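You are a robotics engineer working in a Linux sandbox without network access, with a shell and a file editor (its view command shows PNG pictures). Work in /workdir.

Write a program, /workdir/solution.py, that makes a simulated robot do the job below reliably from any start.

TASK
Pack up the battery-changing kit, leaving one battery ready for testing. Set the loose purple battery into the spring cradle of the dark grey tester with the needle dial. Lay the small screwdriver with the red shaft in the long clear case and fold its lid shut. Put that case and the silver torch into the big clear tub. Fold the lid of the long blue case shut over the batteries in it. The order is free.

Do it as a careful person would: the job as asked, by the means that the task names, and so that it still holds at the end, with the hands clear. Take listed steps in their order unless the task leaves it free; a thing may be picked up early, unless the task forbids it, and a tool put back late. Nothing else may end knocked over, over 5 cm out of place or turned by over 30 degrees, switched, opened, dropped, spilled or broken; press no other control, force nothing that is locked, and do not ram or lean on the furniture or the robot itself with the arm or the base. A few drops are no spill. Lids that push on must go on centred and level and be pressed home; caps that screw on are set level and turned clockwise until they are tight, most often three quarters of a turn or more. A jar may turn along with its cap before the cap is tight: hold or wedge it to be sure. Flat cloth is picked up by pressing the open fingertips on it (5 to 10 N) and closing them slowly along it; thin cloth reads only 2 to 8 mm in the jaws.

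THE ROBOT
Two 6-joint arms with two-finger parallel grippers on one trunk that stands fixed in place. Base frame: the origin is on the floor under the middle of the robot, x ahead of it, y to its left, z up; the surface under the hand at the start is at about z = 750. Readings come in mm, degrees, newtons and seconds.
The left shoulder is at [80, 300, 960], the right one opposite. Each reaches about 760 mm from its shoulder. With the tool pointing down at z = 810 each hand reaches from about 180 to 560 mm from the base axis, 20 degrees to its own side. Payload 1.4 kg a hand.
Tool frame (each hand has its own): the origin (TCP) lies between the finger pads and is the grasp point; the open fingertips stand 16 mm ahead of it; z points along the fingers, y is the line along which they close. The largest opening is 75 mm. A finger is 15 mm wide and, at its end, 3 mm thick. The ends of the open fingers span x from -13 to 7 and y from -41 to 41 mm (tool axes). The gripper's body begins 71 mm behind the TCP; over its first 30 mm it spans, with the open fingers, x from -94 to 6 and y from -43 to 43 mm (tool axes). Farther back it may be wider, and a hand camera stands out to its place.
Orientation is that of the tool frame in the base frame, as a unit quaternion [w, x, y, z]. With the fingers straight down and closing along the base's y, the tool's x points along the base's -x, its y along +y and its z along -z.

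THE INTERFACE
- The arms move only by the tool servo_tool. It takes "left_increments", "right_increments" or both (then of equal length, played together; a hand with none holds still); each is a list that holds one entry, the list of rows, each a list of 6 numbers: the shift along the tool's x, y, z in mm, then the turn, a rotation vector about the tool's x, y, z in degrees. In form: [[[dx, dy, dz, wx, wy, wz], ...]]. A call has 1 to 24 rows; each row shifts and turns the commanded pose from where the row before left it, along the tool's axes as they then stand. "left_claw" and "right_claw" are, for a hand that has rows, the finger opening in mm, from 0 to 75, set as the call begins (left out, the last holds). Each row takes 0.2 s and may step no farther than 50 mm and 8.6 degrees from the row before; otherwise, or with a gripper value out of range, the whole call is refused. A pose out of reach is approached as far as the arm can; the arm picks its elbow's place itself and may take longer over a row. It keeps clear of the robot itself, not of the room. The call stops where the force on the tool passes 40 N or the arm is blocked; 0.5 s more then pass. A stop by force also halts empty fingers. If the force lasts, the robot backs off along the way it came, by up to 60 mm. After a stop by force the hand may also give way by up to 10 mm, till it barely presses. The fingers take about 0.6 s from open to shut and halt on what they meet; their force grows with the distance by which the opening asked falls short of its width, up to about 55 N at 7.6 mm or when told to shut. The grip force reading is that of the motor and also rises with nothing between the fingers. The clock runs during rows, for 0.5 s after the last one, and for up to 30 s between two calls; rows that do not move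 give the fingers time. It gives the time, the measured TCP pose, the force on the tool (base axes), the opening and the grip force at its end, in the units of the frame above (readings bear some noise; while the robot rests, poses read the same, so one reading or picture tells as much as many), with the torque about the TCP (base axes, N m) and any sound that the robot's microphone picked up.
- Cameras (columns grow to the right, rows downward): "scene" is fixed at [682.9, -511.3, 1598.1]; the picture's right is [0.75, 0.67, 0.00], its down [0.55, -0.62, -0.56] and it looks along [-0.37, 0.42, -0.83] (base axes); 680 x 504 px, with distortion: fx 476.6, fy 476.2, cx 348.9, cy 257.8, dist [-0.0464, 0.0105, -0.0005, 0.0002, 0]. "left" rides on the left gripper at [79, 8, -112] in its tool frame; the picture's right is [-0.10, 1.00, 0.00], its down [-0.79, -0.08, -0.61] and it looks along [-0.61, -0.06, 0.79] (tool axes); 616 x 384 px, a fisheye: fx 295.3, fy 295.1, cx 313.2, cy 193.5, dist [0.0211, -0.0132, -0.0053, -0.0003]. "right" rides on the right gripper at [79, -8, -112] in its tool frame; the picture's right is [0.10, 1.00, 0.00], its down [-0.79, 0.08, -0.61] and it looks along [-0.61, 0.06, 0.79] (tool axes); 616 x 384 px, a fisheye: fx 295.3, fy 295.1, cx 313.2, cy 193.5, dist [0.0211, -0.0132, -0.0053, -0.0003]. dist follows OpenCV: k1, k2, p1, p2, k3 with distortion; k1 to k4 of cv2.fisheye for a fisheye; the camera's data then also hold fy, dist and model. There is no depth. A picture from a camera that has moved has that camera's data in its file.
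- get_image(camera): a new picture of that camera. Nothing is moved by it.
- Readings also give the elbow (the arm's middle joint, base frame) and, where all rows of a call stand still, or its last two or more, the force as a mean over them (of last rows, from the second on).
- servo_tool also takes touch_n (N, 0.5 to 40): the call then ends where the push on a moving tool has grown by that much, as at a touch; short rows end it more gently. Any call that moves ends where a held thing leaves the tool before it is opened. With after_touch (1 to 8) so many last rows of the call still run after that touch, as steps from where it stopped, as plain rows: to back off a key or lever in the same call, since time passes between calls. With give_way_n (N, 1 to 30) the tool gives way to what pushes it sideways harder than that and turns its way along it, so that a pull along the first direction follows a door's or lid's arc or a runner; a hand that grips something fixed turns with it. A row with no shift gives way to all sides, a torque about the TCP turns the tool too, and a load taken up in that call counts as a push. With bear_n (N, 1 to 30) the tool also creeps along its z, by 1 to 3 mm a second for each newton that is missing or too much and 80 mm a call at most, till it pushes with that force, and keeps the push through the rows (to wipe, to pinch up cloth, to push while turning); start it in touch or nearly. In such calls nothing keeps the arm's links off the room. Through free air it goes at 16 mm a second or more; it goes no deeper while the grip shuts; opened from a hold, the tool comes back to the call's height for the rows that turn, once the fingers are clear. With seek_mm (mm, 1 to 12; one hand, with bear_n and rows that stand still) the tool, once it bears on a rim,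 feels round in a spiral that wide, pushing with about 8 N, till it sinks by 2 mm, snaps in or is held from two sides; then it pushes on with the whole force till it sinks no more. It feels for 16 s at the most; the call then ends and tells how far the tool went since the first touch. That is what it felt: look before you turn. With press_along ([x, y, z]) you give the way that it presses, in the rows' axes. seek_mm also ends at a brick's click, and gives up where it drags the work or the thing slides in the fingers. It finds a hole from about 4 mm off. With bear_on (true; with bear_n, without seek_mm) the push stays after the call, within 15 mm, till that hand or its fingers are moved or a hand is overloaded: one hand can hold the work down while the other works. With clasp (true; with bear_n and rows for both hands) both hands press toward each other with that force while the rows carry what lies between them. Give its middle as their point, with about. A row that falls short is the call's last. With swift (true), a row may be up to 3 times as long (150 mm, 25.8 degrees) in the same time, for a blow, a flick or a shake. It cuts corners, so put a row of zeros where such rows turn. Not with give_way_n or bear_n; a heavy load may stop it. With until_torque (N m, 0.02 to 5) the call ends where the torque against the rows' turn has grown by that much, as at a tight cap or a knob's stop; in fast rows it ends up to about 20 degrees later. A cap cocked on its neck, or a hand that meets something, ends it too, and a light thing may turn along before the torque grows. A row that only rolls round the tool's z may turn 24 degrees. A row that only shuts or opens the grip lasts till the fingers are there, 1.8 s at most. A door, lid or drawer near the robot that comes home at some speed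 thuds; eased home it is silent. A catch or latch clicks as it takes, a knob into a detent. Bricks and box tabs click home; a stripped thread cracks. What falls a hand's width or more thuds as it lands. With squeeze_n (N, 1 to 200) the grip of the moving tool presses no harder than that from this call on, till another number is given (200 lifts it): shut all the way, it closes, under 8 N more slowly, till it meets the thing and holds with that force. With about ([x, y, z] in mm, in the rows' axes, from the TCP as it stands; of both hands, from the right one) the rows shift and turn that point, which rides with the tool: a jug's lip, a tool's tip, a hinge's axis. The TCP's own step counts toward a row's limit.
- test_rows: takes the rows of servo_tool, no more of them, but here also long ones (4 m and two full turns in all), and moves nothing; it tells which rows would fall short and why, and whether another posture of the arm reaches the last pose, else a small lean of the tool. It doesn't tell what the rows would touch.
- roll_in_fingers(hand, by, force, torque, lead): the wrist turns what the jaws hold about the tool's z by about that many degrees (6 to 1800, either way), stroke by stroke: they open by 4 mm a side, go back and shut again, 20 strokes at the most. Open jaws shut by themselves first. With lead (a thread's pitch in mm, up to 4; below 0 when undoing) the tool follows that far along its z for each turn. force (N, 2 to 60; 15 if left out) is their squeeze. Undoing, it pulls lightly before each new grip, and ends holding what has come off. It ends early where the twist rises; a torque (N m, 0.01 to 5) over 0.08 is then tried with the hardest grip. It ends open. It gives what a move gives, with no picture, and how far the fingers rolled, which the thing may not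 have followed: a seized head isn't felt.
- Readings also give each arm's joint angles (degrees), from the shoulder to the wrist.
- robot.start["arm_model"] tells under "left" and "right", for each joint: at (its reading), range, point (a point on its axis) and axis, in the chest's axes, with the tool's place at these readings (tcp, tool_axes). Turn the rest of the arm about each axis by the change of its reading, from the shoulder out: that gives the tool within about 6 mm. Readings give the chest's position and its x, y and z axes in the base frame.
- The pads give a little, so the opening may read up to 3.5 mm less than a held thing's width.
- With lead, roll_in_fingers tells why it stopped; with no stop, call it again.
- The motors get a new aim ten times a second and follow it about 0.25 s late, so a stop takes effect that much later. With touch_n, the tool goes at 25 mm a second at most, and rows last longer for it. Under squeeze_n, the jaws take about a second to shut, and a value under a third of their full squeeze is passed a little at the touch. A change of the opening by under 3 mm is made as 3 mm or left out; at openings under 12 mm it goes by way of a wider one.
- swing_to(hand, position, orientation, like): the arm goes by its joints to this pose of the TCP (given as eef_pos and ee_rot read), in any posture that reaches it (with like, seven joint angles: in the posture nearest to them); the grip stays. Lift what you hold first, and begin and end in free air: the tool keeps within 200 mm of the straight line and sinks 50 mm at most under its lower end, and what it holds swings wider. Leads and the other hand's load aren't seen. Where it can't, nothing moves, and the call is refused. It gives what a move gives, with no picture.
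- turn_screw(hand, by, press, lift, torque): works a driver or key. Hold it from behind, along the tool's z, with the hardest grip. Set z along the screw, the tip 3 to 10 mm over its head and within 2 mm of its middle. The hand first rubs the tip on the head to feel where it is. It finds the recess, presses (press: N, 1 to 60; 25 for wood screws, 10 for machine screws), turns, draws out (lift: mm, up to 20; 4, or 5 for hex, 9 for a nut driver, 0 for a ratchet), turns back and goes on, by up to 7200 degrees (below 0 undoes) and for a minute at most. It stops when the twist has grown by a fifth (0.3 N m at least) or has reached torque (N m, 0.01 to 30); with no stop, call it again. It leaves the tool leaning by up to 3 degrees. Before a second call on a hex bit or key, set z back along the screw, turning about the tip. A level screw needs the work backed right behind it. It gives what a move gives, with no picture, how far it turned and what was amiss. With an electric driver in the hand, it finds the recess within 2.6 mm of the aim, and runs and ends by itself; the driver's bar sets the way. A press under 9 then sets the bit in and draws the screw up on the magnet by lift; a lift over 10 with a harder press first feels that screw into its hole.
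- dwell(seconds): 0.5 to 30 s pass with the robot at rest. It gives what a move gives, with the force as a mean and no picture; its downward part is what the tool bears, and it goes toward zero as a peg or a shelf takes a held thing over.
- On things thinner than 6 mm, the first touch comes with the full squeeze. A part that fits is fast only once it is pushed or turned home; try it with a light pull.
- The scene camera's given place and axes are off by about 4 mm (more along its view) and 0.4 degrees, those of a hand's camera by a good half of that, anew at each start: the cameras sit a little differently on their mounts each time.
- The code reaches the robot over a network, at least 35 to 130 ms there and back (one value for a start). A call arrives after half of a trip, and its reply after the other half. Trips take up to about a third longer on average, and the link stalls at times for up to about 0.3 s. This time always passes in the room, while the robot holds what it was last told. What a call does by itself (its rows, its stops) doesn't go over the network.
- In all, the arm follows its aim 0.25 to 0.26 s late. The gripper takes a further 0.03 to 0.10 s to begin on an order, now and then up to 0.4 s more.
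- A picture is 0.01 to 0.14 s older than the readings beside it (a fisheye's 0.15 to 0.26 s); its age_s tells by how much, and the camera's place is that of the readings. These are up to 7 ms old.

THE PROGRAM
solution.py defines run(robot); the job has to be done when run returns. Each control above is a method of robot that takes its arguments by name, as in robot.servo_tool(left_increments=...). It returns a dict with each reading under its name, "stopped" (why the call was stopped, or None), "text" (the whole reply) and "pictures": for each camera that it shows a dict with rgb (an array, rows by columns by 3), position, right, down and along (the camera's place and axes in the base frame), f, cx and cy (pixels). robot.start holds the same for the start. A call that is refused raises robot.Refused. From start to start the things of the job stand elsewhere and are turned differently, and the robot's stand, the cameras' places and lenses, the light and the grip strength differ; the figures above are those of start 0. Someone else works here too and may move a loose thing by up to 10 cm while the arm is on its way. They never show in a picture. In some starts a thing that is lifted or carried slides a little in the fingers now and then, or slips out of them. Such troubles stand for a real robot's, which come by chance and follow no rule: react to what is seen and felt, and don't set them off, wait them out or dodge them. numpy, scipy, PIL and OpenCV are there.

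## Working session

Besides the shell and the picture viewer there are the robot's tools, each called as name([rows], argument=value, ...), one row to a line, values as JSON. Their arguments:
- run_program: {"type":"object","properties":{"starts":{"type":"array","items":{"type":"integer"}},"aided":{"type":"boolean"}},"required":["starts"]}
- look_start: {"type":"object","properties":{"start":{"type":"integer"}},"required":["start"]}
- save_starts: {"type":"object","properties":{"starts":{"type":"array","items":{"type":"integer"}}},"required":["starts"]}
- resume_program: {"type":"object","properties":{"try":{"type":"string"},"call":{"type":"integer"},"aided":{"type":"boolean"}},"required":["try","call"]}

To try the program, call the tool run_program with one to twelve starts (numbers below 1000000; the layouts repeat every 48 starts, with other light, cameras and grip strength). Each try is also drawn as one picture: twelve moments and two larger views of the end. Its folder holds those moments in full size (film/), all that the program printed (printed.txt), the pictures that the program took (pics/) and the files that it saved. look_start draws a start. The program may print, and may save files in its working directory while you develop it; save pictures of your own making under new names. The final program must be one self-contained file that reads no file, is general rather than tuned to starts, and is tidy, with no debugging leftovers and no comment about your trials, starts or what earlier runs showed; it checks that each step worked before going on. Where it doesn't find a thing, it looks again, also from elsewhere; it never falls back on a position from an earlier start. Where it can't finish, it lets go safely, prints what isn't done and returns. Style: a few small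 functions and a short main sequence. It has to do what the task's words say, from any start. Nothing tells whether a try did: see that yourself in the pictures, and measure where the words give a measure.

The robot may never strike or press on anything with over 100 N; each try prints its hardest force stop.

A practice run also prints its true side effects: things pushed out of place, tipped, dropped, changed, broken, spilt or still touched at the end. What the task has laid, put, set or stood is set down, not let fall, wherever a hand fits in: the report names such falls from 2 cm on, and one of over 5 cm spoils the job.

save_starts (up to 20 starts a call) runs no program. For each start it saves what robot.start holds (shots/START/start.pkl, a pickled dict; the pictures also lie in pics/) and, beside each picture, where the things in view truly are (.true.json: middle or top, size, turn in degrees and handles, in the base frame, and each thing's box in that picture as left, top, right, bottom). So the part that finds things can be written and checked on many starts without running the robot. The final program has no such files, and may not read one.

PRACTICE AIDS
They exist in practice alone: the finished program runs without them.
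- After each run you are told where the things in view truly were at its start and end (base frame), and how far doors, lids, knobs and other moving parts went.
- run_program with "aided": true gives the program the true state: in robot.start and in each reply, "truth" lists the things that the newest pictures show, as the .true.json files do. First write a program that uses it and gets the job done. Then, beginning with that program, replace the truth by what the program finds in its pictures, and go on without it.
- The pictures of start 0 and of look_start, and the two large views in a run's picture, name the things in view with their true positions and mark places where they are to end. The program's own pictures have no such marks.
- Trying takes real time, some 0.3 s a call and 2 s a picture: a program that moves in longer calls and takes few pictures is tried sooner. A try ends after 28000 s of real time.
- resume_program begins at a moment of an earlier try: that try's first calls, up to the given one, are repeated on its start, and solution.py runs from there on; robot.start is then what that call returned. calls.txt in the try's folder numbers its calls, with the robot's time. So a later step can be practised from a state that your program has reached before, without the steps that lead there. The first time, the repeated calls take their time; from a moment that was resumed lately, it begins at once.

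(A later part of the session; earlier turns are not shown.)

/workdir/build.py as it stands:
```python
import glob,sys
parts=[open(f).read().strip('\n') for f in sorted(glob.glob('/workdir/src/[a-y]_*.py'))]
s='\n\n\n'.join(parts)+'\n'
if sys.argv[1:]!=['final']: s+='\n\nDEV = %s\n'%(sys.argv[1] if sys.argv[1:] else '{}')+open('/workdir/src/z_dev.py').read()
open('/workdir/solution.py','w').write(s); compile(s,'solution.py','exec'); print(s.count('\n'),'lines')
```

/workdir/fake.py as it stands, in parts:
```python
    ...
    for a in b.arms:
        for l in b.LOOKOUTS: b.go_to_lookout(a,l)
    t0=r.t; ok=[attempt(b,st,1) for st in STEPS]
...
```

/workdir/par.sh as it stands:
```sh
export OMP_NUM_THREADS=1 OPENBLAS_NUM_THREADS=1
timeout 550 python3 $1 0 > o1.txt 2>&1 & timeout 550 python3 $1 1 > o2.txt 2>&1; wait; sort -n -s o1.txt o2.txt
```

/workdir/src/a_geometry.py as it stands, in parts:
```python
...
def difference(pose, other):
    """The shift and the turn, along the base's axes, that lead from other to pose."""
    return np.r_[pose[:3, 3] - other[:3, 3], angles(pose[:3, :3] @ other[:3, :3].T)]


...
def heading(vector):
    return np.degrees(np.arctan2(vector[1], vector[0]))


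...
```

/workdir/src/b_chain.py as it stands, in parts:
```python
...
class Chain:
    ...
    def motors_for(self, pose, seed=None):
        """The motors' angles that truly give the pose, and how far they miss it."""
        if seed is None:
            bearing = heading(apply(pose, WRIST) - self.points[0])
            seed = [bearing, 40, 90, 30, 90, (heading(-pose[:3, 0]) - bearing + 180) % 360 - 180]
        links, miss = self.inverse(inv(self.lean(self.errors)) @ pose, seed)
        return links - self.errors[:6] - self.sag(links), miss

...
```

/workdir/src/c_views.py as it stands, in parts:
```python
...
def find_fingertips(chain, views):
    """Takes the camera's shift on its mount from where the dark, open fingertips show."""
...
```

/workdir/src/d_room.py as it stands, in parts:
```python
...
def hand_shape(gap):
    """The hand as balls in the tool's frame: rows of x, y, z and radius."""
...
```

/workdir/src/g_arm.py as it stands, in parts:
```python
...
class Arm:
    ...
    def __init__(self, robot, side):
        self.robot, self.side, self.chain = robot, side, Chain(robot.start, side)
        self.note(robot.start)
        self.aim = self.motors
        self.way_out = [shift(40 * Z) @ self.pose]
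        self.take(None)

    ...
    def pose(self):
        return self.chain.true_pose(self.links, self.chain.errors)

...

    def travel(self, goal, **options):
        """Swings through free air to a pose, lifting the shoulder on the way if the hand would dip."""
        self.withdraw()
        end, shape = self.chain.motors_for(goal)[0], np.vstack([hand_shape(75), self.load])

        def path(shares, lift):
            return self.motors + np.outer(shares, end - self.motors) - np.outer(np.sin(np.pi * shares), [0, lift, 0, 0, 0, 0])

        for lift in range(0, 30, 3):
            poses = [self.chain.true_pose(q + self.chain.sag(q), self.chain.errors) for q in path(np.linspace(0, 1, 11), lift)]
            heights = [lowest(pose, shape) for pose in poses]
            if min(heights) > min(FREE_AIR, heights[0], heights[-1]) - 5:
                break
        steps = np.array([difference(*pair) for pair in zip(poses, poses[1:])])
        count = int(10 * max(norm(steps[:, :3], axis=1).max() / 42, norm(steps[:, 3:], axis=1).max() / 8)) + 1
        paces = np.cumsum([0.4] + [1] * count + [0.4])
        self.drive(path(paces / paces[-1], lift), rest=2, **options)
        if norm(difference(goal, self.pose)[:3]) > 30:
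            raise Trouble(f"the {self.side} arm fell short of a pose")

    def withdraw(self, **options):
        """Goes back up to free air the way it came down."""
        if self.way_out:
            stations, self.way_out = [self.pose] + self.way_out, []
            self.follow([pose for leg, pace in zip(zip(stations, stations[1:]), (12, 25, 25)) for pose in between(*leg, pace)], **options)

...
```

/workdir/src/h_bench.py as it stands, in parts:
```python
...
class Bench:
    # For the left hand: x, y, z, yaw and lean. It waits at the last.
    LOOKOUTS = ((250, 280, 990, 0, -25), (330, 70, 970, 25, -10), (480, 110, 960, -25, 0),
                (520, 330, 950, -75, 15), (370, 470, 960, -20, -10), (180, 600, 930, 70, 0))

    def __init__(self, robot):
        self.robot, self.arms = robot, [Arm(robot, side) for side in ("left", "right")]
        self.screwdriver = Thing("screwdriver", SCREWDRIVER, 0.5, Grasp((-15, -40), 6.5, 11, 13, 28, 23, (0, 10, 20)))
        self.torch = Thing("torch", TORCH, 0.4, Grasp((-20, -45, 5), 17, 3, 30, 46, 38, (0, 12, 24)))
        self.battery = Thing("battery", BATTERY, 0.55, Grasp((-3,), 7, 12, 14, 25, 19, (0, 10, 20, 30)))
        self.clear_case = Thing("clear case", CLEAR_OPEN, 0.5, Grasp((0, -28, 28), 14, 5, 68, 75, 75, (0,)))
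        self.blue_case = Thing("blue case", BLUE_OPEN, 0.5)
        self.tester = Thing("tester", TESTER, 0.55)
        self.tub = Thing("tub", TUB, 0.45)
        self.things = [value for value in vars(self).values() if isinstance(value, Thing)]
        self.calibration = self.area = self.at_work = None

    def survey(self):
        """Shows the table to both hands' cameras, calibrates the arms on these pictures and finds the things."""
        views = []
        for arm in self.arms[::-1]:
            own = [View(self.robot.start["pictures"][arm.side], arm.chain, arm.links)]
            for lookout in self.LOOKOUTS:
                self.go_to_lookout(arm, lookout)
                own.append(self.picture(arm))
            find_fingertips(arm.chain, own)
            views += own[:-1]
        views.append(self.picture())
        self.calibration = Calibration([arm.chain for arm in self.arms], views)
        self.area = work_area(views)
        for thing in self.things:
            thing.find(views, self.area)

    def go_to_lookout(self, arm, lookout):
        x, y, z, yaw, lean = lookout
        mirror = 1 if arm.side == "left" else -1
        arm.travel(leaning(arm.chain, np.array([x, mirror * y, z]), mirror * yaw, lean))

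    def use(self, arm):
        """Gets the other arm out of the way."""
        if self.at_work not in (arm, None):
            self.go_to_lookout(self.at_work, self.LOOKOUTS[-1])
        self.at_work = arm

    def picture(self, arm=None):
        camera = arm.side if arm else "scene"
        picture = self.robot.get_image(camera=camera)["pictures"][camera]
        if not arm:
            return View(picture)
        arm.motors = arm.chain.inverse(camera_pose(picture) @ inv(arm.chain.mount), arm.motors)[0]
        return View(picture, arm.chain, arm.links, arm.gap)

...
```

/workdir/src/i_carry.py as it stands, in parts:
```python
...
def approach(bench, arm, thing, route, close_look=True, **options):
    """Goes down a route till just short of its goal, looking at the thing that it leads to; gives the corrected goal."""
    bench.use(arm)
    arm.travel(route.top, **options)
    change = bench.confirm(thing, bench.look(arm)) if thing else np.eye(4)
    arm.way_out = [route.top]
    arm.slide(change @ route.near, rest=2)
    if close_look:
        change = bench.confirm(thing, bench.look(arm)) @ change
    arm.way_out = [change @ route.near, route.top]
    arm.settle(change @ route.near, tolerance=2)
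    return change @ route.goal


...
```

```bash
cd /workdir; python3 - <<'E'
p='src/b_chain.py'; s=open(p).read()
s=s.replace('''            seed = [bearing, 40, 90, 30, 90, (heading(-pose[:3, 0]) - bearing + 180) % 360 - 180]
''','''            roll = (heading(-pose[:3, 0]) - bearing + 180) % 360 - 180
            seed = [bearing * self.axes[0, 2], 40, 90, 30, 90, roll * self.axes[5, 2]]
''')
open(p,'w').write(s)
p='src/h_bench.py'; s=open(p).read()
old=s[s.index("    # For the left hand"):s.index("    def __init__(self, robot)")]
s=s.replace(old,'''    LOOKOUTS = np.array([           # joint angles from which either hand overlooks its half of the table
        (8, 5, 105, 84, 90, 0), (48, 22, 84, 80, 80, 25), (25, 36, 64, 72, 100, -15),
        (3, 24, 86, 52, 90, -65), (-20, 16, 94, 78, 84, 5)])
    PARKED = np.array([-68, 21, 90, 68, 90, 0])

''')
old=s[s.index("    def go_to_lookout"):s.index("    def use(")]
s=s.replace(old,"")
s=s.replace('''                self.go_to_lookout(arm, lookout)
                own.append(self.picture(arm))
            find_fingertips(arm.chain, own)
            views += own[:-1]
''','''                arm.swing(lookout)
                own.append(self.picture(arm))
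            arm.swing(self.PARKED)
            find_fingertips(arm.chain, own)
            views += own
''').replace("self.go_to_lookout(self.at_work, self.LOOKOUTS[-1])","self.at_work.swing(self.PARKED)")
open(p,'w').write(s)
p='src/g_arm.py'; s=open(p).read()
s=s.replace('''    def travel(self, goal, **options):
        """Swings through free air to a pose, lifting the shoulder on the way if the hand would dip."""
        self.withdraw()
        end, shape = self.chain.motors_for(goal)[0], np.vstack([hand_shape(75), self.load])
''','''    def swing(self, end, **options):
        """Goes through free air to the motors' angles, lifting the shoulder on the way if the hand would dip."""
        self.withdraw()
        shape = np.vstack([hand_shape(75), self.load])
''').replace("if norm(difference(goal, self.pose)[:3]) > 30:","if abs(end - self.motors).max() > 6:")
open(p,'w').write(s)
p='src/i_carry.py'; s=open(p).read()
s=s.replace("arm.travel(route.top, **options)","arm.swing(arm.chain.motors_for(route.top)[0], **options)")
open(p,'w').write(s)
p='fake.py'; s=open(p).read()
s=s.replace("for l in b.LOOKOUTS: b.go_to_lookout(a,l)","for l in [*b.LOOKOUTS,b.PARKED]: a.swing(l)")
open(p,'w').write(s)
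E
python3 fake.py - 0 1 && bash par.sh fake.py; cat o1.txt o2.txt | grep -B3 False
```

```text
0 ok ['screw:l', 'batte:l', 'batte:l', 'clear:l', 'clear:r', 'torch:r'] sim 36+179 calls 104 cpu 3.8
1 ok ['screw:l', 'batte:l', 'clear:l', 'torch:r'] sim 38+134 calls 81 cpu 2.0
0 ok ['screw:l', 'batte:l', 'batte:l', 'clear:l', 'clear:r', 'torch:r'] sim 36+179 calls 104 cpu 3.8
stow_case: neither hand can take the clear case to its place
load_battery: neither hand can take the battery to its place
1 ok ['screw:l', 'batte:l', 'clear:l', 'torch:r'] sim 38+134 calls 81 cpu 2.0
2 ok ['screw:l', 'batte:l', 'batte:l', 'clear:l', 'clear:r', 'torch:r'] sim 37+192 calls 104 cpu 4.0
3 ok ['screw:l', 'batte:l', 'clear:l', 'clear:r', 'torch:r'] sim 37+156 calls 90 cpu 3.3
4 ok ['screw:r', 'batte:l', 'batte:l', 'clear:l', 'clear:r', 'torch:r'] sim 36+189 calls 104 cpu 4.5
5 ok ['screw:l', 'batte:l', 'clear:l', 'torch:l'] sim 38+129 calls 79 cpu 2.8
6 ok ['screw:l', 'batte:l', 'batte:l', 'clear:l', 'clear:r', 'torch:r'] sim 37+182 calls 103 cpu 3.6
7 ok ['screw:l', 'batte:l', 'batte:l', 'clear:l', 'torch:r'] sim 37+164 calls 93 cpu 4.0
8 ok ['screw:l', 'batte:l', 'clear:l', 'torch:r'] sim 38+138 calls 81 cpu 3.1
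9 ok ['screw:l', 'batte:l', 'clear:l', 'torch:l'] sim 38+150 calls 93 cpu 2.3
10 ok ['screw:l', 'batte:l', 'batte:l', 'clear:l', 'clear:r', 'torch:r'] sim 36+173 calls 100 cpu 4.6
11 ok ['screw:l', 'batte:l', 'clear:l', 'clear:r', 'torch:r'] sim 36+154 calls 91 cpu 3.6
12 ok ['screw:l', 'batte:l', 'clear:l', 'torch:r'] sim 37+134 calls 84 cpu 2.6
13 ok ['screw:l', 'batte:l', 'clear:l', 'clear:r', 'torch:r'] sim 36+155 calls 91 cpu 2.8
14 ok ['screw:l', 'batte:l', 'clear:l', 'clear:r', 'torch:r'] sim 36+161 calls 93 cpu 3.6
15 ok ['screw:l', 'batte:l', 'clear:l', 'clear:r', 'torch:r'] sim 36+153 calls 90 cpu 2.9
16 ok ['screw:l', 'batte:l', 'clear:l', 'torch:r'] sim 37+140 calls 85 cpu 3.2
17 ok ['screw:l', 'batte:l', 'clear:l', 'clear:r', 'torch:r'] sim 37+152 calls 93 cpu 2.6
18 ok ['screw:l', 'batte:l', 'clear:l', 'clear:r', 'torch:r'] sim 37+149 calls 90 cpu 3.5
19 ok ['screw:l', 'batte:l', 'clear:l', 'torch:l'] sim 37+126 calls 78 cpu 2.3
20 ok ['screw:l', 'batte:l', 'clear:l', 'clear:r', 'torch:r'] sim 37+171 calls 93 cpu 4.1
21 ok ['screw:l', 'batte:l', 'batte:l', 'clear:l', 'torch:r'] sim 37+157 calls 92 cpu 4.4
22 ok ['screw:l', 'batte:l', 'batte:l', 'clear:r', 'torch:r'] sim 37+159 calls 92 cpu 2.0
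23 ok ['screw:l', 'batte:l', 'clear:l', 'torch:r'] sim 36+129 calls 80 cpu 2.3
24 ok ['screw:l', 'batte:l', 'batte:l', 'clear:r', 'torch:r'] sim 36+153 calls 92 cpu 3.2
25 ok ['screw:l', 'batte:l', 'batte:l', 'clear:l', 'clear:r', 'torch:r'] sim 36+165 calls 99 cpu 4.2
26 ok ['screw:l', 'batte:l', 'batte:l', 'clear:l', 'clear:r', 'torch:r'] sim 37+174 calls 101 cpu 3.7
27 ok ['screw:l', 'batte:l', 'clear:l', 'torch:r'] sim 36+142 calls 81 cpu 2.8
28 ok ['screw:l', 'batte:l', 'clear:l', 'clear:r', 'torch:r'] sim 37+161 calls 102 cpu 2.5
29 ok ['screw:l', 'batte:l', 'clear:l', 'torch:l'] sim 38+129 calls 79 cpu 1.7
30 ok ['screw:l', 'batte:l', 'batte:l', 'clear:l', 'clear:r', 'torch:r'] sim 37+193 calls 106 cpu 4.7
31 ok ['screw:l', 'batte:l', 'batte:l', 'clear:l', 'clear:r', 'torch:r'] sim 38+174 calls 100 cpu 5.5
32 ok ['screw:r', 'batte:l', 'clear:l', 'clear:r', 'torch:r'] sim 36+162 calls 92 cpu 3.1
33 ok ['screw:l', 'batte:l', 'batte:l', 'clear:l', 'clear:r', 'torch:r'] sim 37+172 calls 100 cpu 2.9
34 ok ['screw:l', 'batte:l', 'batte:l', 'clear:l', 'torch:r'] sim 38+172 calls 106 cpu 2.9
35 ok ['screw:l', 'batte:l', 'batte:l', 'clear:l', 'torch:r'] sim 38+158 calls 91 cpu 3.0
36 ok ['screw:l', 'batte:l', 'clear:l', 'clear:r', 'torch:r'] sim 37+177 calls 110 cpu 3.7
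37 ok ['screw:l', 'batte:l', 'clear:l', 'clear:r', 'torch:r'] sim 37+167 calls 94 cpu 3.0
38 ok ['screw:l', 'batte:l', 'clear:l', 'clear:r', 'torch:r'] sim 37+171 calls 95 cpu 2.6
39 ok ['screw:l', 'batte:l', 'clear:l', 'torch:l'] sim 38+140 calls 85 cpu 2.1
40 [True, True, True, False, True, True] ['screw:l', 'batte:l', 'batte:l', 'torch:r'] sim 36+140 calls 85 cpu 3.6
41 ok ['screw:l', 'batte:l', 'batte:l', 'clear:l', 'clear:r', 'torch:r'] sim 37+181 calls 102 cpu 4.0
42 [True, True, False, True, True, True] ['screw:r', 'clear:r', 'clear:r', 'torch:r'] sim 37+139 calls 78 cpu 4.5
43 ok ['screw:l', 'batte:l', 'clear:l', 'torch:r'] sim 37+129 calls 79 cpu 2.7
44 ok ['screw:l', 'batte:l', 'clear:l', 'clear:r', 'torch:r'] sim 37+164 calls 96 cpu 3.0
45 ok ['screw:l', 'batte:l', 'batte:l', 'clear:l', 'clear:r', 'torch:r'] sim 36+187 calls 102 cpu 4.2
46 ok ['screw:l', 'batte:l', 'clear:l', 'torch:r'] sim 37+129 calls 80 cpu 2.7
47 ok ['screw:l', 'batte:l', 'batte:l', 'clear:l', 'clear:r', 'torch:r'] sim 37+187 calls 103 cpu 4.5
36 ok ['screw:l', 'batte:l', 'clear:l', 'clear:r', 'torch:r'] sim 37+177 calls 110 cpu 3.7
38 ok ['screw:l', 'batte:l', 'clear:l', 'clear:r', 'torch:r'] sim 37+171 calls 95 cpu 2.6
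stow_case: neither hand can take the clear case to its place
40 [True, True, True, False, True, True] ['screw:l', 'batte:l', 'batte:l', 'torch:r'] sim 36+140 calls 85 cpu 3.6
load_battery: neither hand can take the battery to its place
42 [True, True, False, True, True, True] ['screw:r', 'clear:r', 'clear:r', 'torch:r'] sim 37+139 calls 78 cpu 4.5
```

```bash
cd /workdir; python3 build.py "dict(states=1)"
```

```text
1382 lines
```

run_program(starts=[1], aided=true)

```text
start 1: the program ran to its end; ended at 211 s after 146 calls; force stops 0; side effects: torch is still touched; picture: runs/008_start1/film.png
truly, at the start (base frame, mm): doubtful battery middle [548.0, 366.0, 757.0], turned 98.0 degrees; tester cradle top [554.0, 212.0, 760.0], turned -90.0 degrees; small screwdriver middle [232.0, 246.0, 757.0], turned 94.0 degrees; clear case top [366.0, 250.0, 754.0], turned 58.0 degrees; clear case lid middle [330.0, 273.0, 804.0], turned to 95.0 degrees (shut 0.0, open 95.0); clear case middle [366.0, 250.0, 759.0], turned 58.0 degrees; clear plastic tub middle [430.0, -5.0, 808.0], turned -90.0 degrees; torch middle [250.0, -3.0, 772.0], turned 90.0 degrees; blue case lid middle [433.0, -275.0, 808.0], turned to 90.0 degrees (shut 0.0, open 95.0); blue case middle [390.0, -275.0, 760.0], turned -90.0 degrees; new battery middle [403.0, -217.0, 761.0], turned 94.0 degrees; new battery middle [386.0, -211.0, 761.0], turned -91.0 degrees; new battery middle [370.0, -209.0, 761.0], turned -88.0 degrees; notebook middle [580.0, -430.0, 756.0], turned -6.0 degrees; remote control middle [562.0, 640.0, 763.0], turned -86.0 degrees; yellow duster middle [473.0, -692.0, 751.0], its own corners [[363.0, -599.0, 751.0], [378.0, -796.0, 752.0],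 [576.0, -781.0, 752.0], [561.0, -585.0, 752.0]], 100% lying open
truly, at the end (base frame, mm): doubtful battery middle [517.0, 225.0, 774.0], turned -96.0 degrees; tester cradle top [516.0, 228.0, 760.0], turned -105.0 degrees; small screwdriver middle [358.0, 246.0, 763.0], turned 58.0 degrees; clear case top [349.0, 257.0, 784.0], turned 58.0 degrees; clear case lid middle [366.0, 247.0, 789.0], turned to -0.0 degrees (shut 0.0, open 95.0); clear case middle [353.0, 255.0, 785.0], turned 58.0 degrees; clear plastic tub middle [512.0, -10.0, 808.0], turned -91.0 degrees; torch middle [480.0, -274.0, 905.0], turned 5.0 degrees; blue case lid middle [390.0, -275.0, 775.0], turned to -0.0 degrees (shut 0.0, open 95.0); new battery middle [403.0, -217.0, 761.0], turned 94.0 degrees; blue case middle [390.0, -275.0, 760.0], turned -90.0 degrees; new battery middle [386.0, -211.0, 761.0], turned -91.0 degrees; new battery middle [370.0, -209.0, 761.0], turned -88.0 degrees; notebook middle [580.0, -430.0, 756.0], turned -6.0 degrees; remote control middle [562.0, 640.0, 763.0], turned -86.0 degrees; yellow duster middle [473.0, -692.0, 751.0], its own corners [[363.0, -599.0, 751.0], [378.0, -796.0, 752.0], [576.0, -781.0, 752.0], [561.0, -585.0, 752.0]], 100% lying open
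truly, parts that move: clear case lid turns from 0 (shut) to 95 (open) degrees: 95 at the start, -0 to 95 on the way, -0 at the end; blue case lid turns from 0 (shut) to 95 (open) degrees: 90 at the start, -0 to 90 on the way, -0 at the end; tester cradle spring slides from 0 (shut) to 6 (open) mm: -0 at the start, -0 to -0 on the way, -0 at the end; test button slides from 0 (shut) to 3 (open) mm: -0 at the start, -0 to 0.3 on the way, -0 at the end; tester needle turns from -50 (shut) to 50 (open) degrees: -50 at the start, -50 to -50 on the way, -50 at the end; pink case lid turns from 0 (shut) to 95 (open) degrees: -0 at the start, -0 to -0 on the way, -0 at the end
stow_case: the jaws missed the clear case
stow_case: the clear case has been moved
stow_case: the clear case has been moved
stow_torch: the tub is not to be seen where it was
stow_torch: the tub is not to be seen where it was
stow_torch: the tub is not to be seen where it was
```

View /workdir/runs/008_start1/film.png

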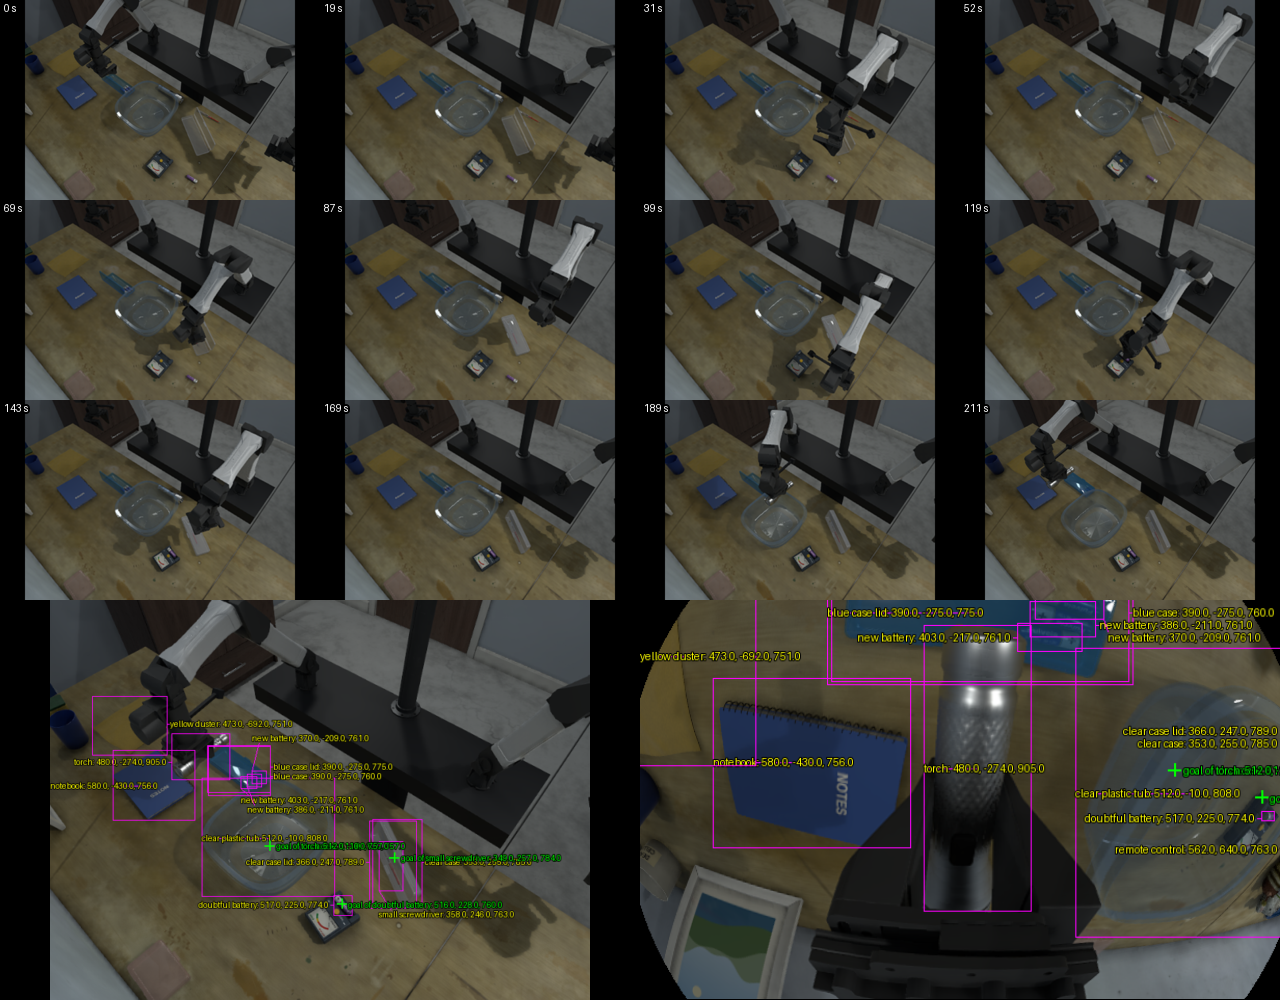

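```bash
cd /workdir; ls runs/008_start1; cut -c1-230 runs/008_start1/log.txt | head -135
```

```text
calls.txt
film
film.png
log.txt
pics
printed.txt
shots.pkl
solution.py
state_load_battery.pkl
state_shut_blue_case.pkl
state_shut_clear_case.pkl
state_stow_case.pkl
state_stow_screwdriver.pkl
state_stow_torch.pkl
  #1 t1.4 r (395.0 -301.0 919.0) z [  -1.5    0.  -100. ] F [-3.4 -0.7 -3.6] gap 74.9 0.0 right joints allow a turn about the tool's z of: [120.0, -120.0]
  #2 t3.5 r (248.3 -272.4 972.2) z [-25.   -3.1 -96.8] F [ 3.8 -1.2  1. ] gap 74.9 0.0 right joints allow a turn about the tool's z of: [110.0, -110.0]
  #4 t6.3 r (227.0 -41.4 962.2) z [-20.8   2.9 -97.8] F [-2.3 -2.3 -0.9] gap 74.9 0.1 right joints allow a turn about the tool's z of: [90.0, -150.0]
  #6 t9.2 r (453.0 -161.8 944.3) z [ 17.9 -10.5 -97.8] F [-5.9 -2.3 -1.7] gap 74.9 0.0 right joints allow a turn about the tool's z of: [140.0, -100.0]
  #8 t11.6 r (490.8 -317.9 931.2) z [ 28.3   1.9 -95.9] F [8.3 1.8 1.4] gap 74.9 0.0 right joints allow a turn about the tool's z of: [190.0, -50.0]
  #10 t15.6 r (315.2 -370.6 952.9) z [-10.6  15.3 -98.3] F [ 4.4 -1.4  1. ] gap 74.9 0.2 right joints allow a turn about the tool's z of: [110.0, -130.0]
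  #12 t18.6 r (179.5 -599.1 929.9) z [  -0.5    0.3 -100. ] F [-1.4  3.9 -0.8] gap 74.9 0.0 right joints allow a turn about the tool's z of: [120.0, -120.0]
  #13 t20.0 l (264.7 580.9 925.2) z [  -0.1   -1.3 -100. ] F [-2.7 -2.4 -2.4] gap 74.9 0.0 left joints allow a turn about the tool's z of: [70.0, -170.0]
  #14 t23.4 l (247.7 274.8 971.9) z [-24.7   3.5 -96.8] F [2.7 0.3 0.8] gap 74.9 0.3 left joints allow a turn about the tool's z of: [110.0, -110.0]
  #16 t26.2 l (228.0 40.8 960.9) z [-20.5  -2.4 -97.9] F [-2.   3.1 -0.8] gap 74.9 0.1 left joints allow a turn about the tool's z of: [150.0, -90.0]
  #18 t29.0 l (452.3 161.1 945.3) z [ 17.9  10.5 -97.8] F [-4.5  1.  -1.5] gap 74.9 0.1 left joints allow a turn about the tool's z of: [100.0, -140.0]
  #20 t31.2 l (491.3 317.8 931.6) z [ 28.5  -1.3 -95.9] F [ 3.9 -1.   0.4] gap 74.9 0.1 left joints allow a turn about the tool's z of: [50.0, -190.0]
  #22 t35.2 l (315.2 370.1 953.5) z [-10.9 -14.9 -98.3] F [4.5 1.7 0.6] gap 74.9 0.0 left joints allow a turn about the tool's z of: [130.0, -110.0]
  #24 t38.2 l (180.4 600.4 929.0) z [  -0.2   -0.1 -100. ] F [-0.5 -0.4  0. ] gap 74.9 0.1 left joints allow a turn about the tool's z of: [120.0, -120.0]
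   search ['SCREWDRIVER'] (231.6 245.3 750.0) yaw 93.4 agree 0.93 vis 4.0 moved  0.6s
   search ['TORCH'] (248.8 -4.5 750.0) yaw 90.4 agree 0.63 vis 3.5 moved  0.7s
   search ['BATTERY'] (549.3 365.4 750.0) yaw 97.6 agree 0.83 vis 3.7 moved  0.5s
   search ['CLEAR_OPEN'] (365.7 250.1 750.0) yaw 57.2 agree 0.87 vis 3.5 moved  1.0s
   search ['BLUE_OPEN'] (386.9 -277.4 750.0) yaw -90.4 agree 0.77 vis 2.7 moved  1.0s
   search ['TESTER'] (553.5 211.0 750.0) yaw -90.7 agree 0.98 vis 3.5 moved  0.9s
   search ['TUB'] (426.5 -8.6 750.0) yaw -90.6 agree 0.68 vis 2.8 moved  0.7s
== state stow_screwdriver at call 25
== stow_screwdriver t 38.2 call 25
 approach left screwdriver holding None cost 0.0 goal (232.5 230.4 767.5) x [  6.  -99.8   0. ] z [   0.    0. -100.]
  #26 t52.0 l (233.8 230.9 907.0) z [   0.5    0.4 -100. ] F [3.7 1.5 1.6] gap 27.8 0.0 left joints allow a turn about the tool's z of: [240.0, -10.0]
   look 11 (#27) own [-0.28, 0.26, -0.01, 0.05, 0.01, 0.07] matches 210 0.2s
   search ['SCREWDRIVER'] (231.5 247.1 750.0) yaw 93.4 agree 0.97 vis 1.0 moved [-0.2  1.8 -0.1] 0.0s
  #28 t54.5 l (228.5 232.6 797.5) z [  -1.3   -0.3 -100. ] F [-0.5 -1.9  1.9] gap 27.8 0.0 left joints allow a turn about the tool's z of: [190.0, -10.0]
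   look 12 (#29) own [-0.4, -0.05, -0.62, -0.03, 0.13, 0.02] matches 50 0.2s
   search ['SCREWDRIVER'] (231.9 248.4 750.0) yaw 93.9 agree 0.89 vis 1.0 moved [0.4 1.3 0.5] 0.0s
  #30 t55.5 l (234.5 234.0 800.8) z [   0.4    0.1 -100. ] F [ 2.9  0.7 -3.4] gap 27.8 0.1 left joints allow a turn about the tool's z of: [200.0, -10.0]
   settled [ 1.1 -0.3  1.2 -0.  -0.2  0.1] lag [-0.2 -0.4 -0.2  0.   0.2 -0.1]
  #31 t57.1 l (230.3 233.6 766.6) z [  -1.   -0. -100.] F [ 0.6 -0.7  3. ] gap 27.8 0.0 left joints allow a turn about the tool's z of: [190.0, -10.0]
  #32 t57.8 l (233.1 233.1 767.2) z [   0.2   -0.1 -100. ] F [-1.9 -0.7 -1.8] gap 27.8 0.1 left joints allow a turn about the tool's z of: [200.0, -10.0]
   settled [ 0.1  0.1 -0.5 -0.1 -0.   0.2] lag [ 0.1 -0.5 -0.2 -0.4  0.2 -0.1]
  #33 t59.4 l (235.8 232.1 769.1) z [   1.4   -0.3 -100. ] F [-2.9  0.4 -0.5] gap 13.0 26.4 left joints allow a turn about the tool's z of: [200.0, -10.0]
  #34 t61.4 l (232.6 230.4 908.0) z [   0.7   -0.  -100. ] F [-2.7  1.6 -3. ] gap 13.0 26.4 left joints allow a turn about the tool's z of: [240.0, -10.0]
 approach left clear case holding screwdriver cost 3.0 goal (365.3 230.6 772.9) x [-54.1 -84.1   0.4] z [-14.8   9.  -98.5]
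  #35 t63.7 l (370.2 228.0 907.6) z [-15.1   9.1 -98.4] F [-4.5 -0.5 -1. ] gap 13.0 26.2 left joints allow a turn about the tool's z of: [190.0, -50.0]
   look 13 (#36) own [0.19, -0.23, 0.16, -0.07, -0.08, -0.06] matches 238 0.3s
   search ['CLEAR_OPEN'] (366.4 249.5 750.0) yaw 57.2 agree 0.65 vis 0.7 moved [ 0.7 -0.6 -0. ] 0.3s
  #37 t66.5 l (368.5 226.8 801.9) z [-15.3   9.3 -98.4] F [ 1.5 -0.3  1.3] gap 13.0 26.3 left joints allow a turn about the tool's z of: [190.0, -50.0]
   look 14 (#38) own [0.12, -0.04, -0.31, -0.03, -0.02, -0.02] matches 88 0.2s
   search ['CLEAR_OPEN'] (365.8 248.7 750.0) yaw 57.2 agree 0.51 vis 0.5 moved [-0.6 -0.7 -0.1] 0.3s
  #39 t67.8 l (369.6 225.5 803.3) z [-15.1   9.5 -98.4] F [ 0.6  0.3 -3.5] gap 13.0 26.4 left joints allow a turn about the tool's z of: [190.0, -50.0]
   settled [-0.8 -0.8 -1.5  0.3  0.2 -0.1] lag [-0.2 -0.9 -0.3  0.2  0.   0.1]
  #40 t69.2 l (364.1 229.3 772.0) z [-15.3   8.8 -98.4] F [ 0.2 -1.2  2.3] gap 13.0 25.6 left joints allow a turn about the tool's z of: [190.0, -50.0]
   settled [-1.3 -0.8 -0.5 -0.   0.1 -0. ] lag [-0.3  0.6  0.2 -0.3 -0.2 -0.4]
  #41 t69.9 l (364.2 228.6 772.0) z [-15.1   9.2 -98.4] F [ 0.6 -0.4  1.9] gap 23.1 0.0 left joints allow a turn about the tool's z of: [190.0, -50.0]
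  #42 t72.5 l (370.6 226.8 907.9) z [-15.2   8.8 -98.5] F [ 0.1  0.  -2.2] gap 23.1 0.1 left joints allow a turn about the tool's z of: [190.0, -50.0]
   look 15 (#43) own [0.1, -0.01, 0.34, -0.01, -0.09, -0.08] matches 283 0.3s
   search ['SCREWDRIVER'] (370.2 241.9 754.0) yaw 56.3 agree 0.94 vis 1.0 moved [-1.1 -1.7 -0.9] 0.0s
== state shut_clear_case at call 43
== shut_clear_case t 72.5 call 43
 approach left clear case holding None cost 0.2 goal (306.9 286.8 826.6) x [-47.5 -88.    0. ] z [   0.    0. -100.]
  #44 t74.8 l (307.6 286.5 908.2) z [   1.5    0.1 -100. ] F [ 4.8 -0.8  0.8] gap 0.3 0.1 left joints allow a turn about the tool's z of: [190.0, -60.0]
   look 16 (#45) own [-0.54, -0.05, -0.42, 0.15, 0.4, -0.07] matches 261 0.3s
   search ['CLEAR_OPEN'] (365.3 250.7 750.0) yaw 57.2 agree 0.80 vis 0.7 moved [-0.5  2.   0. ] 0.3s
  #46 t77.0 l (306.2 289.4 857.4) z [  -0.1   -0.3 -100. ] F [ 0.9 -0.8  1.6] gap 0.3 0.0 left joints allow a turn about the tool's z of: [180.0, -60.0]
   settled [-0.  -0.1 -0.9 -0.2 -0.  -0.2] lag [-0.1  0.4  0.3 -0.1 -0.1 -0.3]
  #47 t78.2 l (306.0 287.7 824.5) z [  -0.3    0.2 -100. ] F [-0.8  0.   2.1] gap 0.3 0.0 left joints allow a turn about the tool's z of: [190.0, -60.0]
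  #48 t81.1 l (383.0 238.6 794.6) z [  -0.5   -0.1 -100. ] F [-3.5  0.8  1.1] gap 0.3 0.0 left joints allow a turn about the tool's z of: [190.0, -50.0]
  #49 t82.1 l (384.8 239.2 789.7) z [   1.1   -0.  -100. ] F [0.5 1.3 3.1] gap 0.3 0.0 left joints allow a turn about the tool's z of: [190.0, -50.0] | heard: click
  #50 t83.0 l (385.0 240.0 789.5) z [   1.    -0.4 -100. ] F [-0.5  0.6  9.4] gap 0.3 0.0 left joints allow a turn about the tool's z of: [190.0, -50.0]
  #51 t84.0 l (384.7 238.5 789.3) z [   1.    -0.4 -100. ] F [-2.   1.4 13.1] gap 0.3 0.1 left joints allow a turn about the tool's z of: [190.0, -50.0]
  #52 t86.5 l (308.2 285.6 906.1) z [   0.4    0.4 -100. ] F [2.1 0.6 0. ] gap 0.3 0.0 left joints allow a turn about the tool's z of: [190.0, -60.0]
   look 17 (#53) own [0.18, 0.4, 0.15, -0.04, -0.09, -0.06] matches 334 0.3s
   search ['CLEAR_SHUT'] (366.4 248.6 750.0) yaw 57.3 agree 0.84 vis 0.8 moved [ 1.1 -2.1  0.1] 0.1s
== state load_battery at call 53
== load_battery t 86.5 call 53
 approach left battery holding None cost 0.0 goal (550.0 360.2 768.8) x [ 13.1 -97.3 -19.1] z [ -2.5  18.9 -98.2]
  #54 t89.9 l (549.7 355.4 909.3) z [ 17.2  21.3 -96.2] F [-6.2 -1.1 -1.2] gap 25.2 0.1 left joints allow a turn about the tool's z of: [210.0, -20.0]
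   look 18 (#55) own [-0.34, -0.22, 0.1, -0.0, -0.03, -0.08] matches 239 0.3s
   search ['BATTERY'] (548.9 365.4 750.0) yaw 97.3 agree 0.78 vis 1.0 moved [-0.4  0.  -0.4] 0.1s
  #56 t92.5 l (551.1 353.9 800.6) z [ -2.7  19.  -98.1] F [-11.7  -1.2   0. ] gap 25.2 0.1 left joints allow a turn about the tool's z of: [30.0, -30.0]
   look 19 (#57) own [-0.29, 0.31, 0.3, 0.04, -0.07, 0.05] matches 153 0.3s
   search ['BATTERY'] (548.9 365.4 750.0) yaw 97.3 agree 0.75 vis 1.0 moved [0. 0. 0.] 0.1s
   settled [ 0.5 -0.3  0.3  0.   0.3 -0.2] lag [-0.1 -0.2  1.1 -0.8  0.3 -0.2]
  #58 t94.4 l (548.2 359.6 767.0) z [ -3.3  18.5 -98.2] F [-6.5 -1.1  2.2] gap 25.2 0.0 left joints allow a turn about the tool's z of: [40.0, -30.0]
  #59 t95.2 l (548.6 359.0 765.2) z [ -2.6  19.3 -98.1] F [ 1.4 -1.5  1. ] gap 25.2 0.1 left joints allow a turn about the tool's z of: [40.0, -30.0]
  #60 t95.9 l (552.2 359.1 772.7) z [ -2.2  18.8 -98.2] F [ 7.2 -0.4 -1.9] gap 25.2 0.1 left joints allow a turn about the tool's z of: [40.0, -30.0]
  #61 t96.7 l (550.7 359.8 769.0) z [ -2.2  19.  -98.2] F [ 5.8  0.7 -0.6] gap 25.2 0.2 left joints allow a turn about the tool's z of: [40.0, -30.0]
  #62 t97.4 l (550.7 359.3 769.0) z [ -2.2  19.  -98.2] F [ 4.1  0.3 -0.9] gap 25.2 0.1 left joints allow a turn about the tool's z of: [40.0, -30.0]
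   settled [ 1.1 -0.9  0.2 -0.  -0.1 -0.3] lag [-0.1 -1.3  1.2 -0.7  0.1  0.1]
  #63 t98.8 l (550.1 359.5 768.1) z [ -2.1  18.9 -98.2] F [ 2.2 -0.3  0.8] gap 13.0 26.7 left joints allow a turn about the tool's z of: [40.0, -30.0]
  #64 t100.8 l (549.1 354.6 909.5) z [ 17.   21.4 -96.2] F [ 7.3  2.1 -0.3] gap 13.0 27.3 left joints allow a turn about the tool's z of: [210.0, -20.0]
 approach left tester holding battery cost 8.5 goal (548.4 211.6 786.3) x [  9.7  86.4 -49.5] z [ 44.  -48.3 -75.7]
  #65 t106.2 l (529.7 237.3 908.2) z [ 43.8 -43.9 -78.5] F [ 6.1 -0.1  0.1] gap 13.0 27.1 left joints allow a turn about the tool's z of: [40.0, -190.0]
  #66 t107.6 l (533.1 225.8 911.7) z [ 43.8 -48.1 -75.9] F [ 4.3  1.1 -0.5] gap 13.0 27.9 left joints allow a turn about the tool's z of: [30.0, -200.0]
   look 20 (#67) own [0.27, 0.27, 0.2, -0.01, -0.09, 0.01] matches 164 0.2s
   search ['TESTER'] (553.0 211.9 750.0) yaw -91.2 agree 0.99 vis 0.7 moved [-0.5  0.9 -0.5] 0.0s
  #68 t110.0 l (530.9 229.3 806.6) z [ 43.1 -48.1 -76.3] F [ 0.8 -0.6  2.1] gap 13.0 27.6 left joints allow a turn about the tool's z of: [30.0, -200.0]
   look 21 (#69) own [-0.19, 0.07, -0.06, 0.01, -0.01, -0.0] matches 87 0.2s
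   search ['TESTER'] (553.5 211.4 750.0) yaw -91.7 agree 0.76 vis 1.0 moved [ 0.5 -0.5 -0.5] 0.2s
  #70 t111.2 l (534.5 226.8 811.4) z [ 42.9 -48.8 -76. ] F [-4.  -0.6  0. ] gap 13.0 27.9 left joints allow a turn about the tool's z of: [30.0, -200.0]
   settled [-0.2 -1.1  0.9  0.3  0.1 -0.2] lag [-0.3  0.2 -0.2 -0.2 -0.8 -0.4]
  #71 t112.8 l (547.5 212.7 785.2) z [ 42.2 -49.  -76.3] F [-5.2  1.6  3.2] gap 13.0 26.9 left joints allow a turn about the tool's z of: [40.0, -200.0]
  #72 t113.5 l (549.0 213.7 786.5) z [ 43.3 -49.1 -75.6] F [ 4.5  0.  -0.5] gap 13.0 27.4 left joints allow a turn about the tool's z of: [40.0, -200.0]
  #73 t114.3 l (548.7 213.4 785.6) z [ 43.2 -48.6 -76. ] F [ 6.3 -0.4 -2.8] gap 13.0 27.1 left joints allow a turn about the tool's z of: [40.0, -200.0]
  #74 t115.0 l (547.5 212.7 785.3) z [ 42.8 -49.4 -75.7] F [ 4.6  0.8 -1.2] gap 13.0 27.4 left joints allow a turn about the tool's z of: [40.0, -200.0]
  #75 t115.8 l (547.1 213.8 784.2) z [ 43.1 -48.6 -76.1] F [-0.9  0.  -2.8] gap 13.0 27.4 left joints allow a turn about the tool's z of: [40.0, -200.0]
   settled [-1.4  1.5 -2.   0.2  0.2  0.2] lag [ 0.2 -0.7 -0.1 -0.5  0.1  0.2]
   look 22 (#76) own [-0.13, -0.27, 0.23, -0.02, 0.01, 0.01] matches 46 0.2s
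  #77 t117.3 l (545.7 224.0 784.4) z [ 42.3 -48.5 -76.5] F [-1.  -1.4 -2.4] gap 13.0 27.6 left joints allow a turn about the tool's z of: [30.0, -200.0]
  #78 t118.1 l (550.6 223.1 788.1) z [ 43.4 -49.1 -75.5] F [-0.4 -0.6 -0.3] gap 13.0 27.5 left joints allow a turn about the tool's z of: [30.0, -200.0]
  #79 t119.0 l (548.6 223.7 786.4) z [ 43.3 -49.2 -75.5] F [ 5.  -0.1 -2.2] gap 13.0 27.5 left joints allow a turn about the tool's z of: [30.0, -200.0]
   settled [-0.1 -0.4  0.2 -0.1 -0.1 -0.1] lag [-0.2 -0.1  0.3 -0.3 -0.2  0.3]
   look 23 (#80) own [0.51, -0.22, 0.44, -0.08, -0.03, 0.03] matches 60 0.2s
  #81 t121.0 l (554.3 218.4 789.3) z [ 45.9 -20.6 -86.4] F [-6.   2.2  2.7] gap 13.0 28.1 left joints allow a turn about the tool's z of: [30.0, -210.0]
  #82 t121.7 l (554.2 219.6 789.9) z [ 46.4 -20.  -86.3] F [1.  1.4 4.3] gap 13.0 26.7 left joints allow a turn about the tool's z of: [30.0, -210.0]
  #83 t122.5 l (554.6 219.3 789.8) z [ 46.  -20.6 -86.4] F [-0.3 -0.4  6. ] gap 13.0 27.8 left joints allow a turn about the tool's z of: [30.0, -210.0]
   settled [ 5.9  0.5  8.4 -0.1 -1.3 -0. ] lag [ 0.2  1.8  1.1  0.8 -0.3 -0. ]
   look 24 (#84) own [0.33, -0.14, -0.02, -0.03, 0.02, 0.09] matches 105 0.2s
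  #85 t123.7 l (549.7 220.8 781.1) z [ 44.3 -19.8 -87.5] F [0.1 0.2 2.8] gap 19.0 0.6 left joints allow a turn about the tool's z of: [30.0, -210.0]
  #86 t125.6 l (531.8 226.5 805.6) z [ 42.7 -20.1 -88.1] F [ 3.6 -1.4 -1.9] gap 19.0 0.0 left joints allow a turn about the tool's z of: [30.0, -210.0]
   look 25 (#87) own [-0.31, -0.74, -0.44, -0.01, -0.0, -0.11] matches 131 0.2s
  #88 t127.0 l (529.8 225.2 803.8) z [ 42.4 -20.1 -88.3] F [ 2.1 -1.  -1.3] gap 0.0 38.3 left joints allow a turn about the tool's z of: [30.0, -210.0]
  #89 t128.1 l (547.4 211.5 797.1) z [ 43.9 -20.5 -87.5] F [-4.2  2.1  0.6] gap 0.0 37.4 left joints allow a turn about the tool's z of: [30.0, -200.0]
  #90 t128.9 l (548.2 212.5 797.8) z [ 44.4 -20.6 -87.2] F [ 2.2 -0.5  0.5] gap 0.0 37.5 left joints allow a turn about the tool's z of: [30.0, -200.0]
  #91 t129.7 l (545.9 213.4 796.6) z [ 44.1 -19.4 -87.6] F [1.1 0.3 0.1] gap 0.0 37.4 left joints allow a turn about the tool's z of: [30.0, -210.0]
  #92 t130.4 l (546.7 213.1 796.9) z [ 44.  -19.8 -87.6] F [-5.7  1.6  1.3] gap 0.0 37.6 left joints allow a turn about the tool's z of: [30.0, -200.0]
   settled [-0.3  0.4 -0.1  0.3  0.1  0.1] lag [-0.1  0.4 -0.4  0.3 -0.6  0.2]
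  #93 t132.4 l (550.8 211.2 788.3) z [ 45.5 -20.7 -86.6] F [-2.  -0.2  3.8] gap 0.0 38.2 left joints allow a turn about the tool's z of: [30.0, -210.0]
  #94 t133.9 l (531.3 226.9 805.7) z [ 43.2 -20.4 -87.9] F [ 1.8 -1.1 -2.4] gap 40.0 0.0 left joints allow a turn about the tool's z of: [30.0, -210.0]
   look 26 (#95) own [0.38, -0.9, -0.09, -0.05, -0.11, -0.14] matches 105 0.2s
  #96 t136.5 l (535.4 226.7 911.6) z [ 44.1 -48.2 -75.7] F [-1.3  0.8 -2.2] gap 40.0 0.0 left joints allow a turn about the tool's z of: [30.0, -200.0]
== state stow_case at call 96
== stow_case t 136.5 call 96
 approach left clear case holding None cost 0.0 goal (366.4 248.6 769.0) x [-54.  -84.2   0. ] z [   0.    0. -100.]
  #97 t142.6 l (366.0 249.6 907.9) z [   0.6   -0.3 -100. ] F [-0.2 -0.7  1.4] gap 74.9 0.0 left joints allow a turn about the tool's z of: [190.0, -60.0]
   look 27 (#98) own [-0.16, -0.2, 0.06, 0.02, 0.04, -0.07] matches 240 0.3s
   search ['CLEAR_SHUT'] (366.6 248.6 750.0) yaw 57.4 agree 0.80 vis 0.8 moved [0.2 0.  0.1] 0.1s
  #99 t145.2 l (364.8 248.0 800.2) z [  -0.3    0.1 -100. ] F [ 0.1 -0.4  0.4] gap 74.9 0.1 left joints allow a turn about the tool's z of: [190.0, -50.0]
   look 28 (#100) own [-0.36, 0.28, -0.15, 0.08, 0.07, 0.03] matches 97 0.2s
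   search ['CLEAR_SHUT'] (369.1 253.4 750.0) yaw 58.0 agree 0.76 vis 0.6 moved [2.5 4.8 0.6] 0.1s
```

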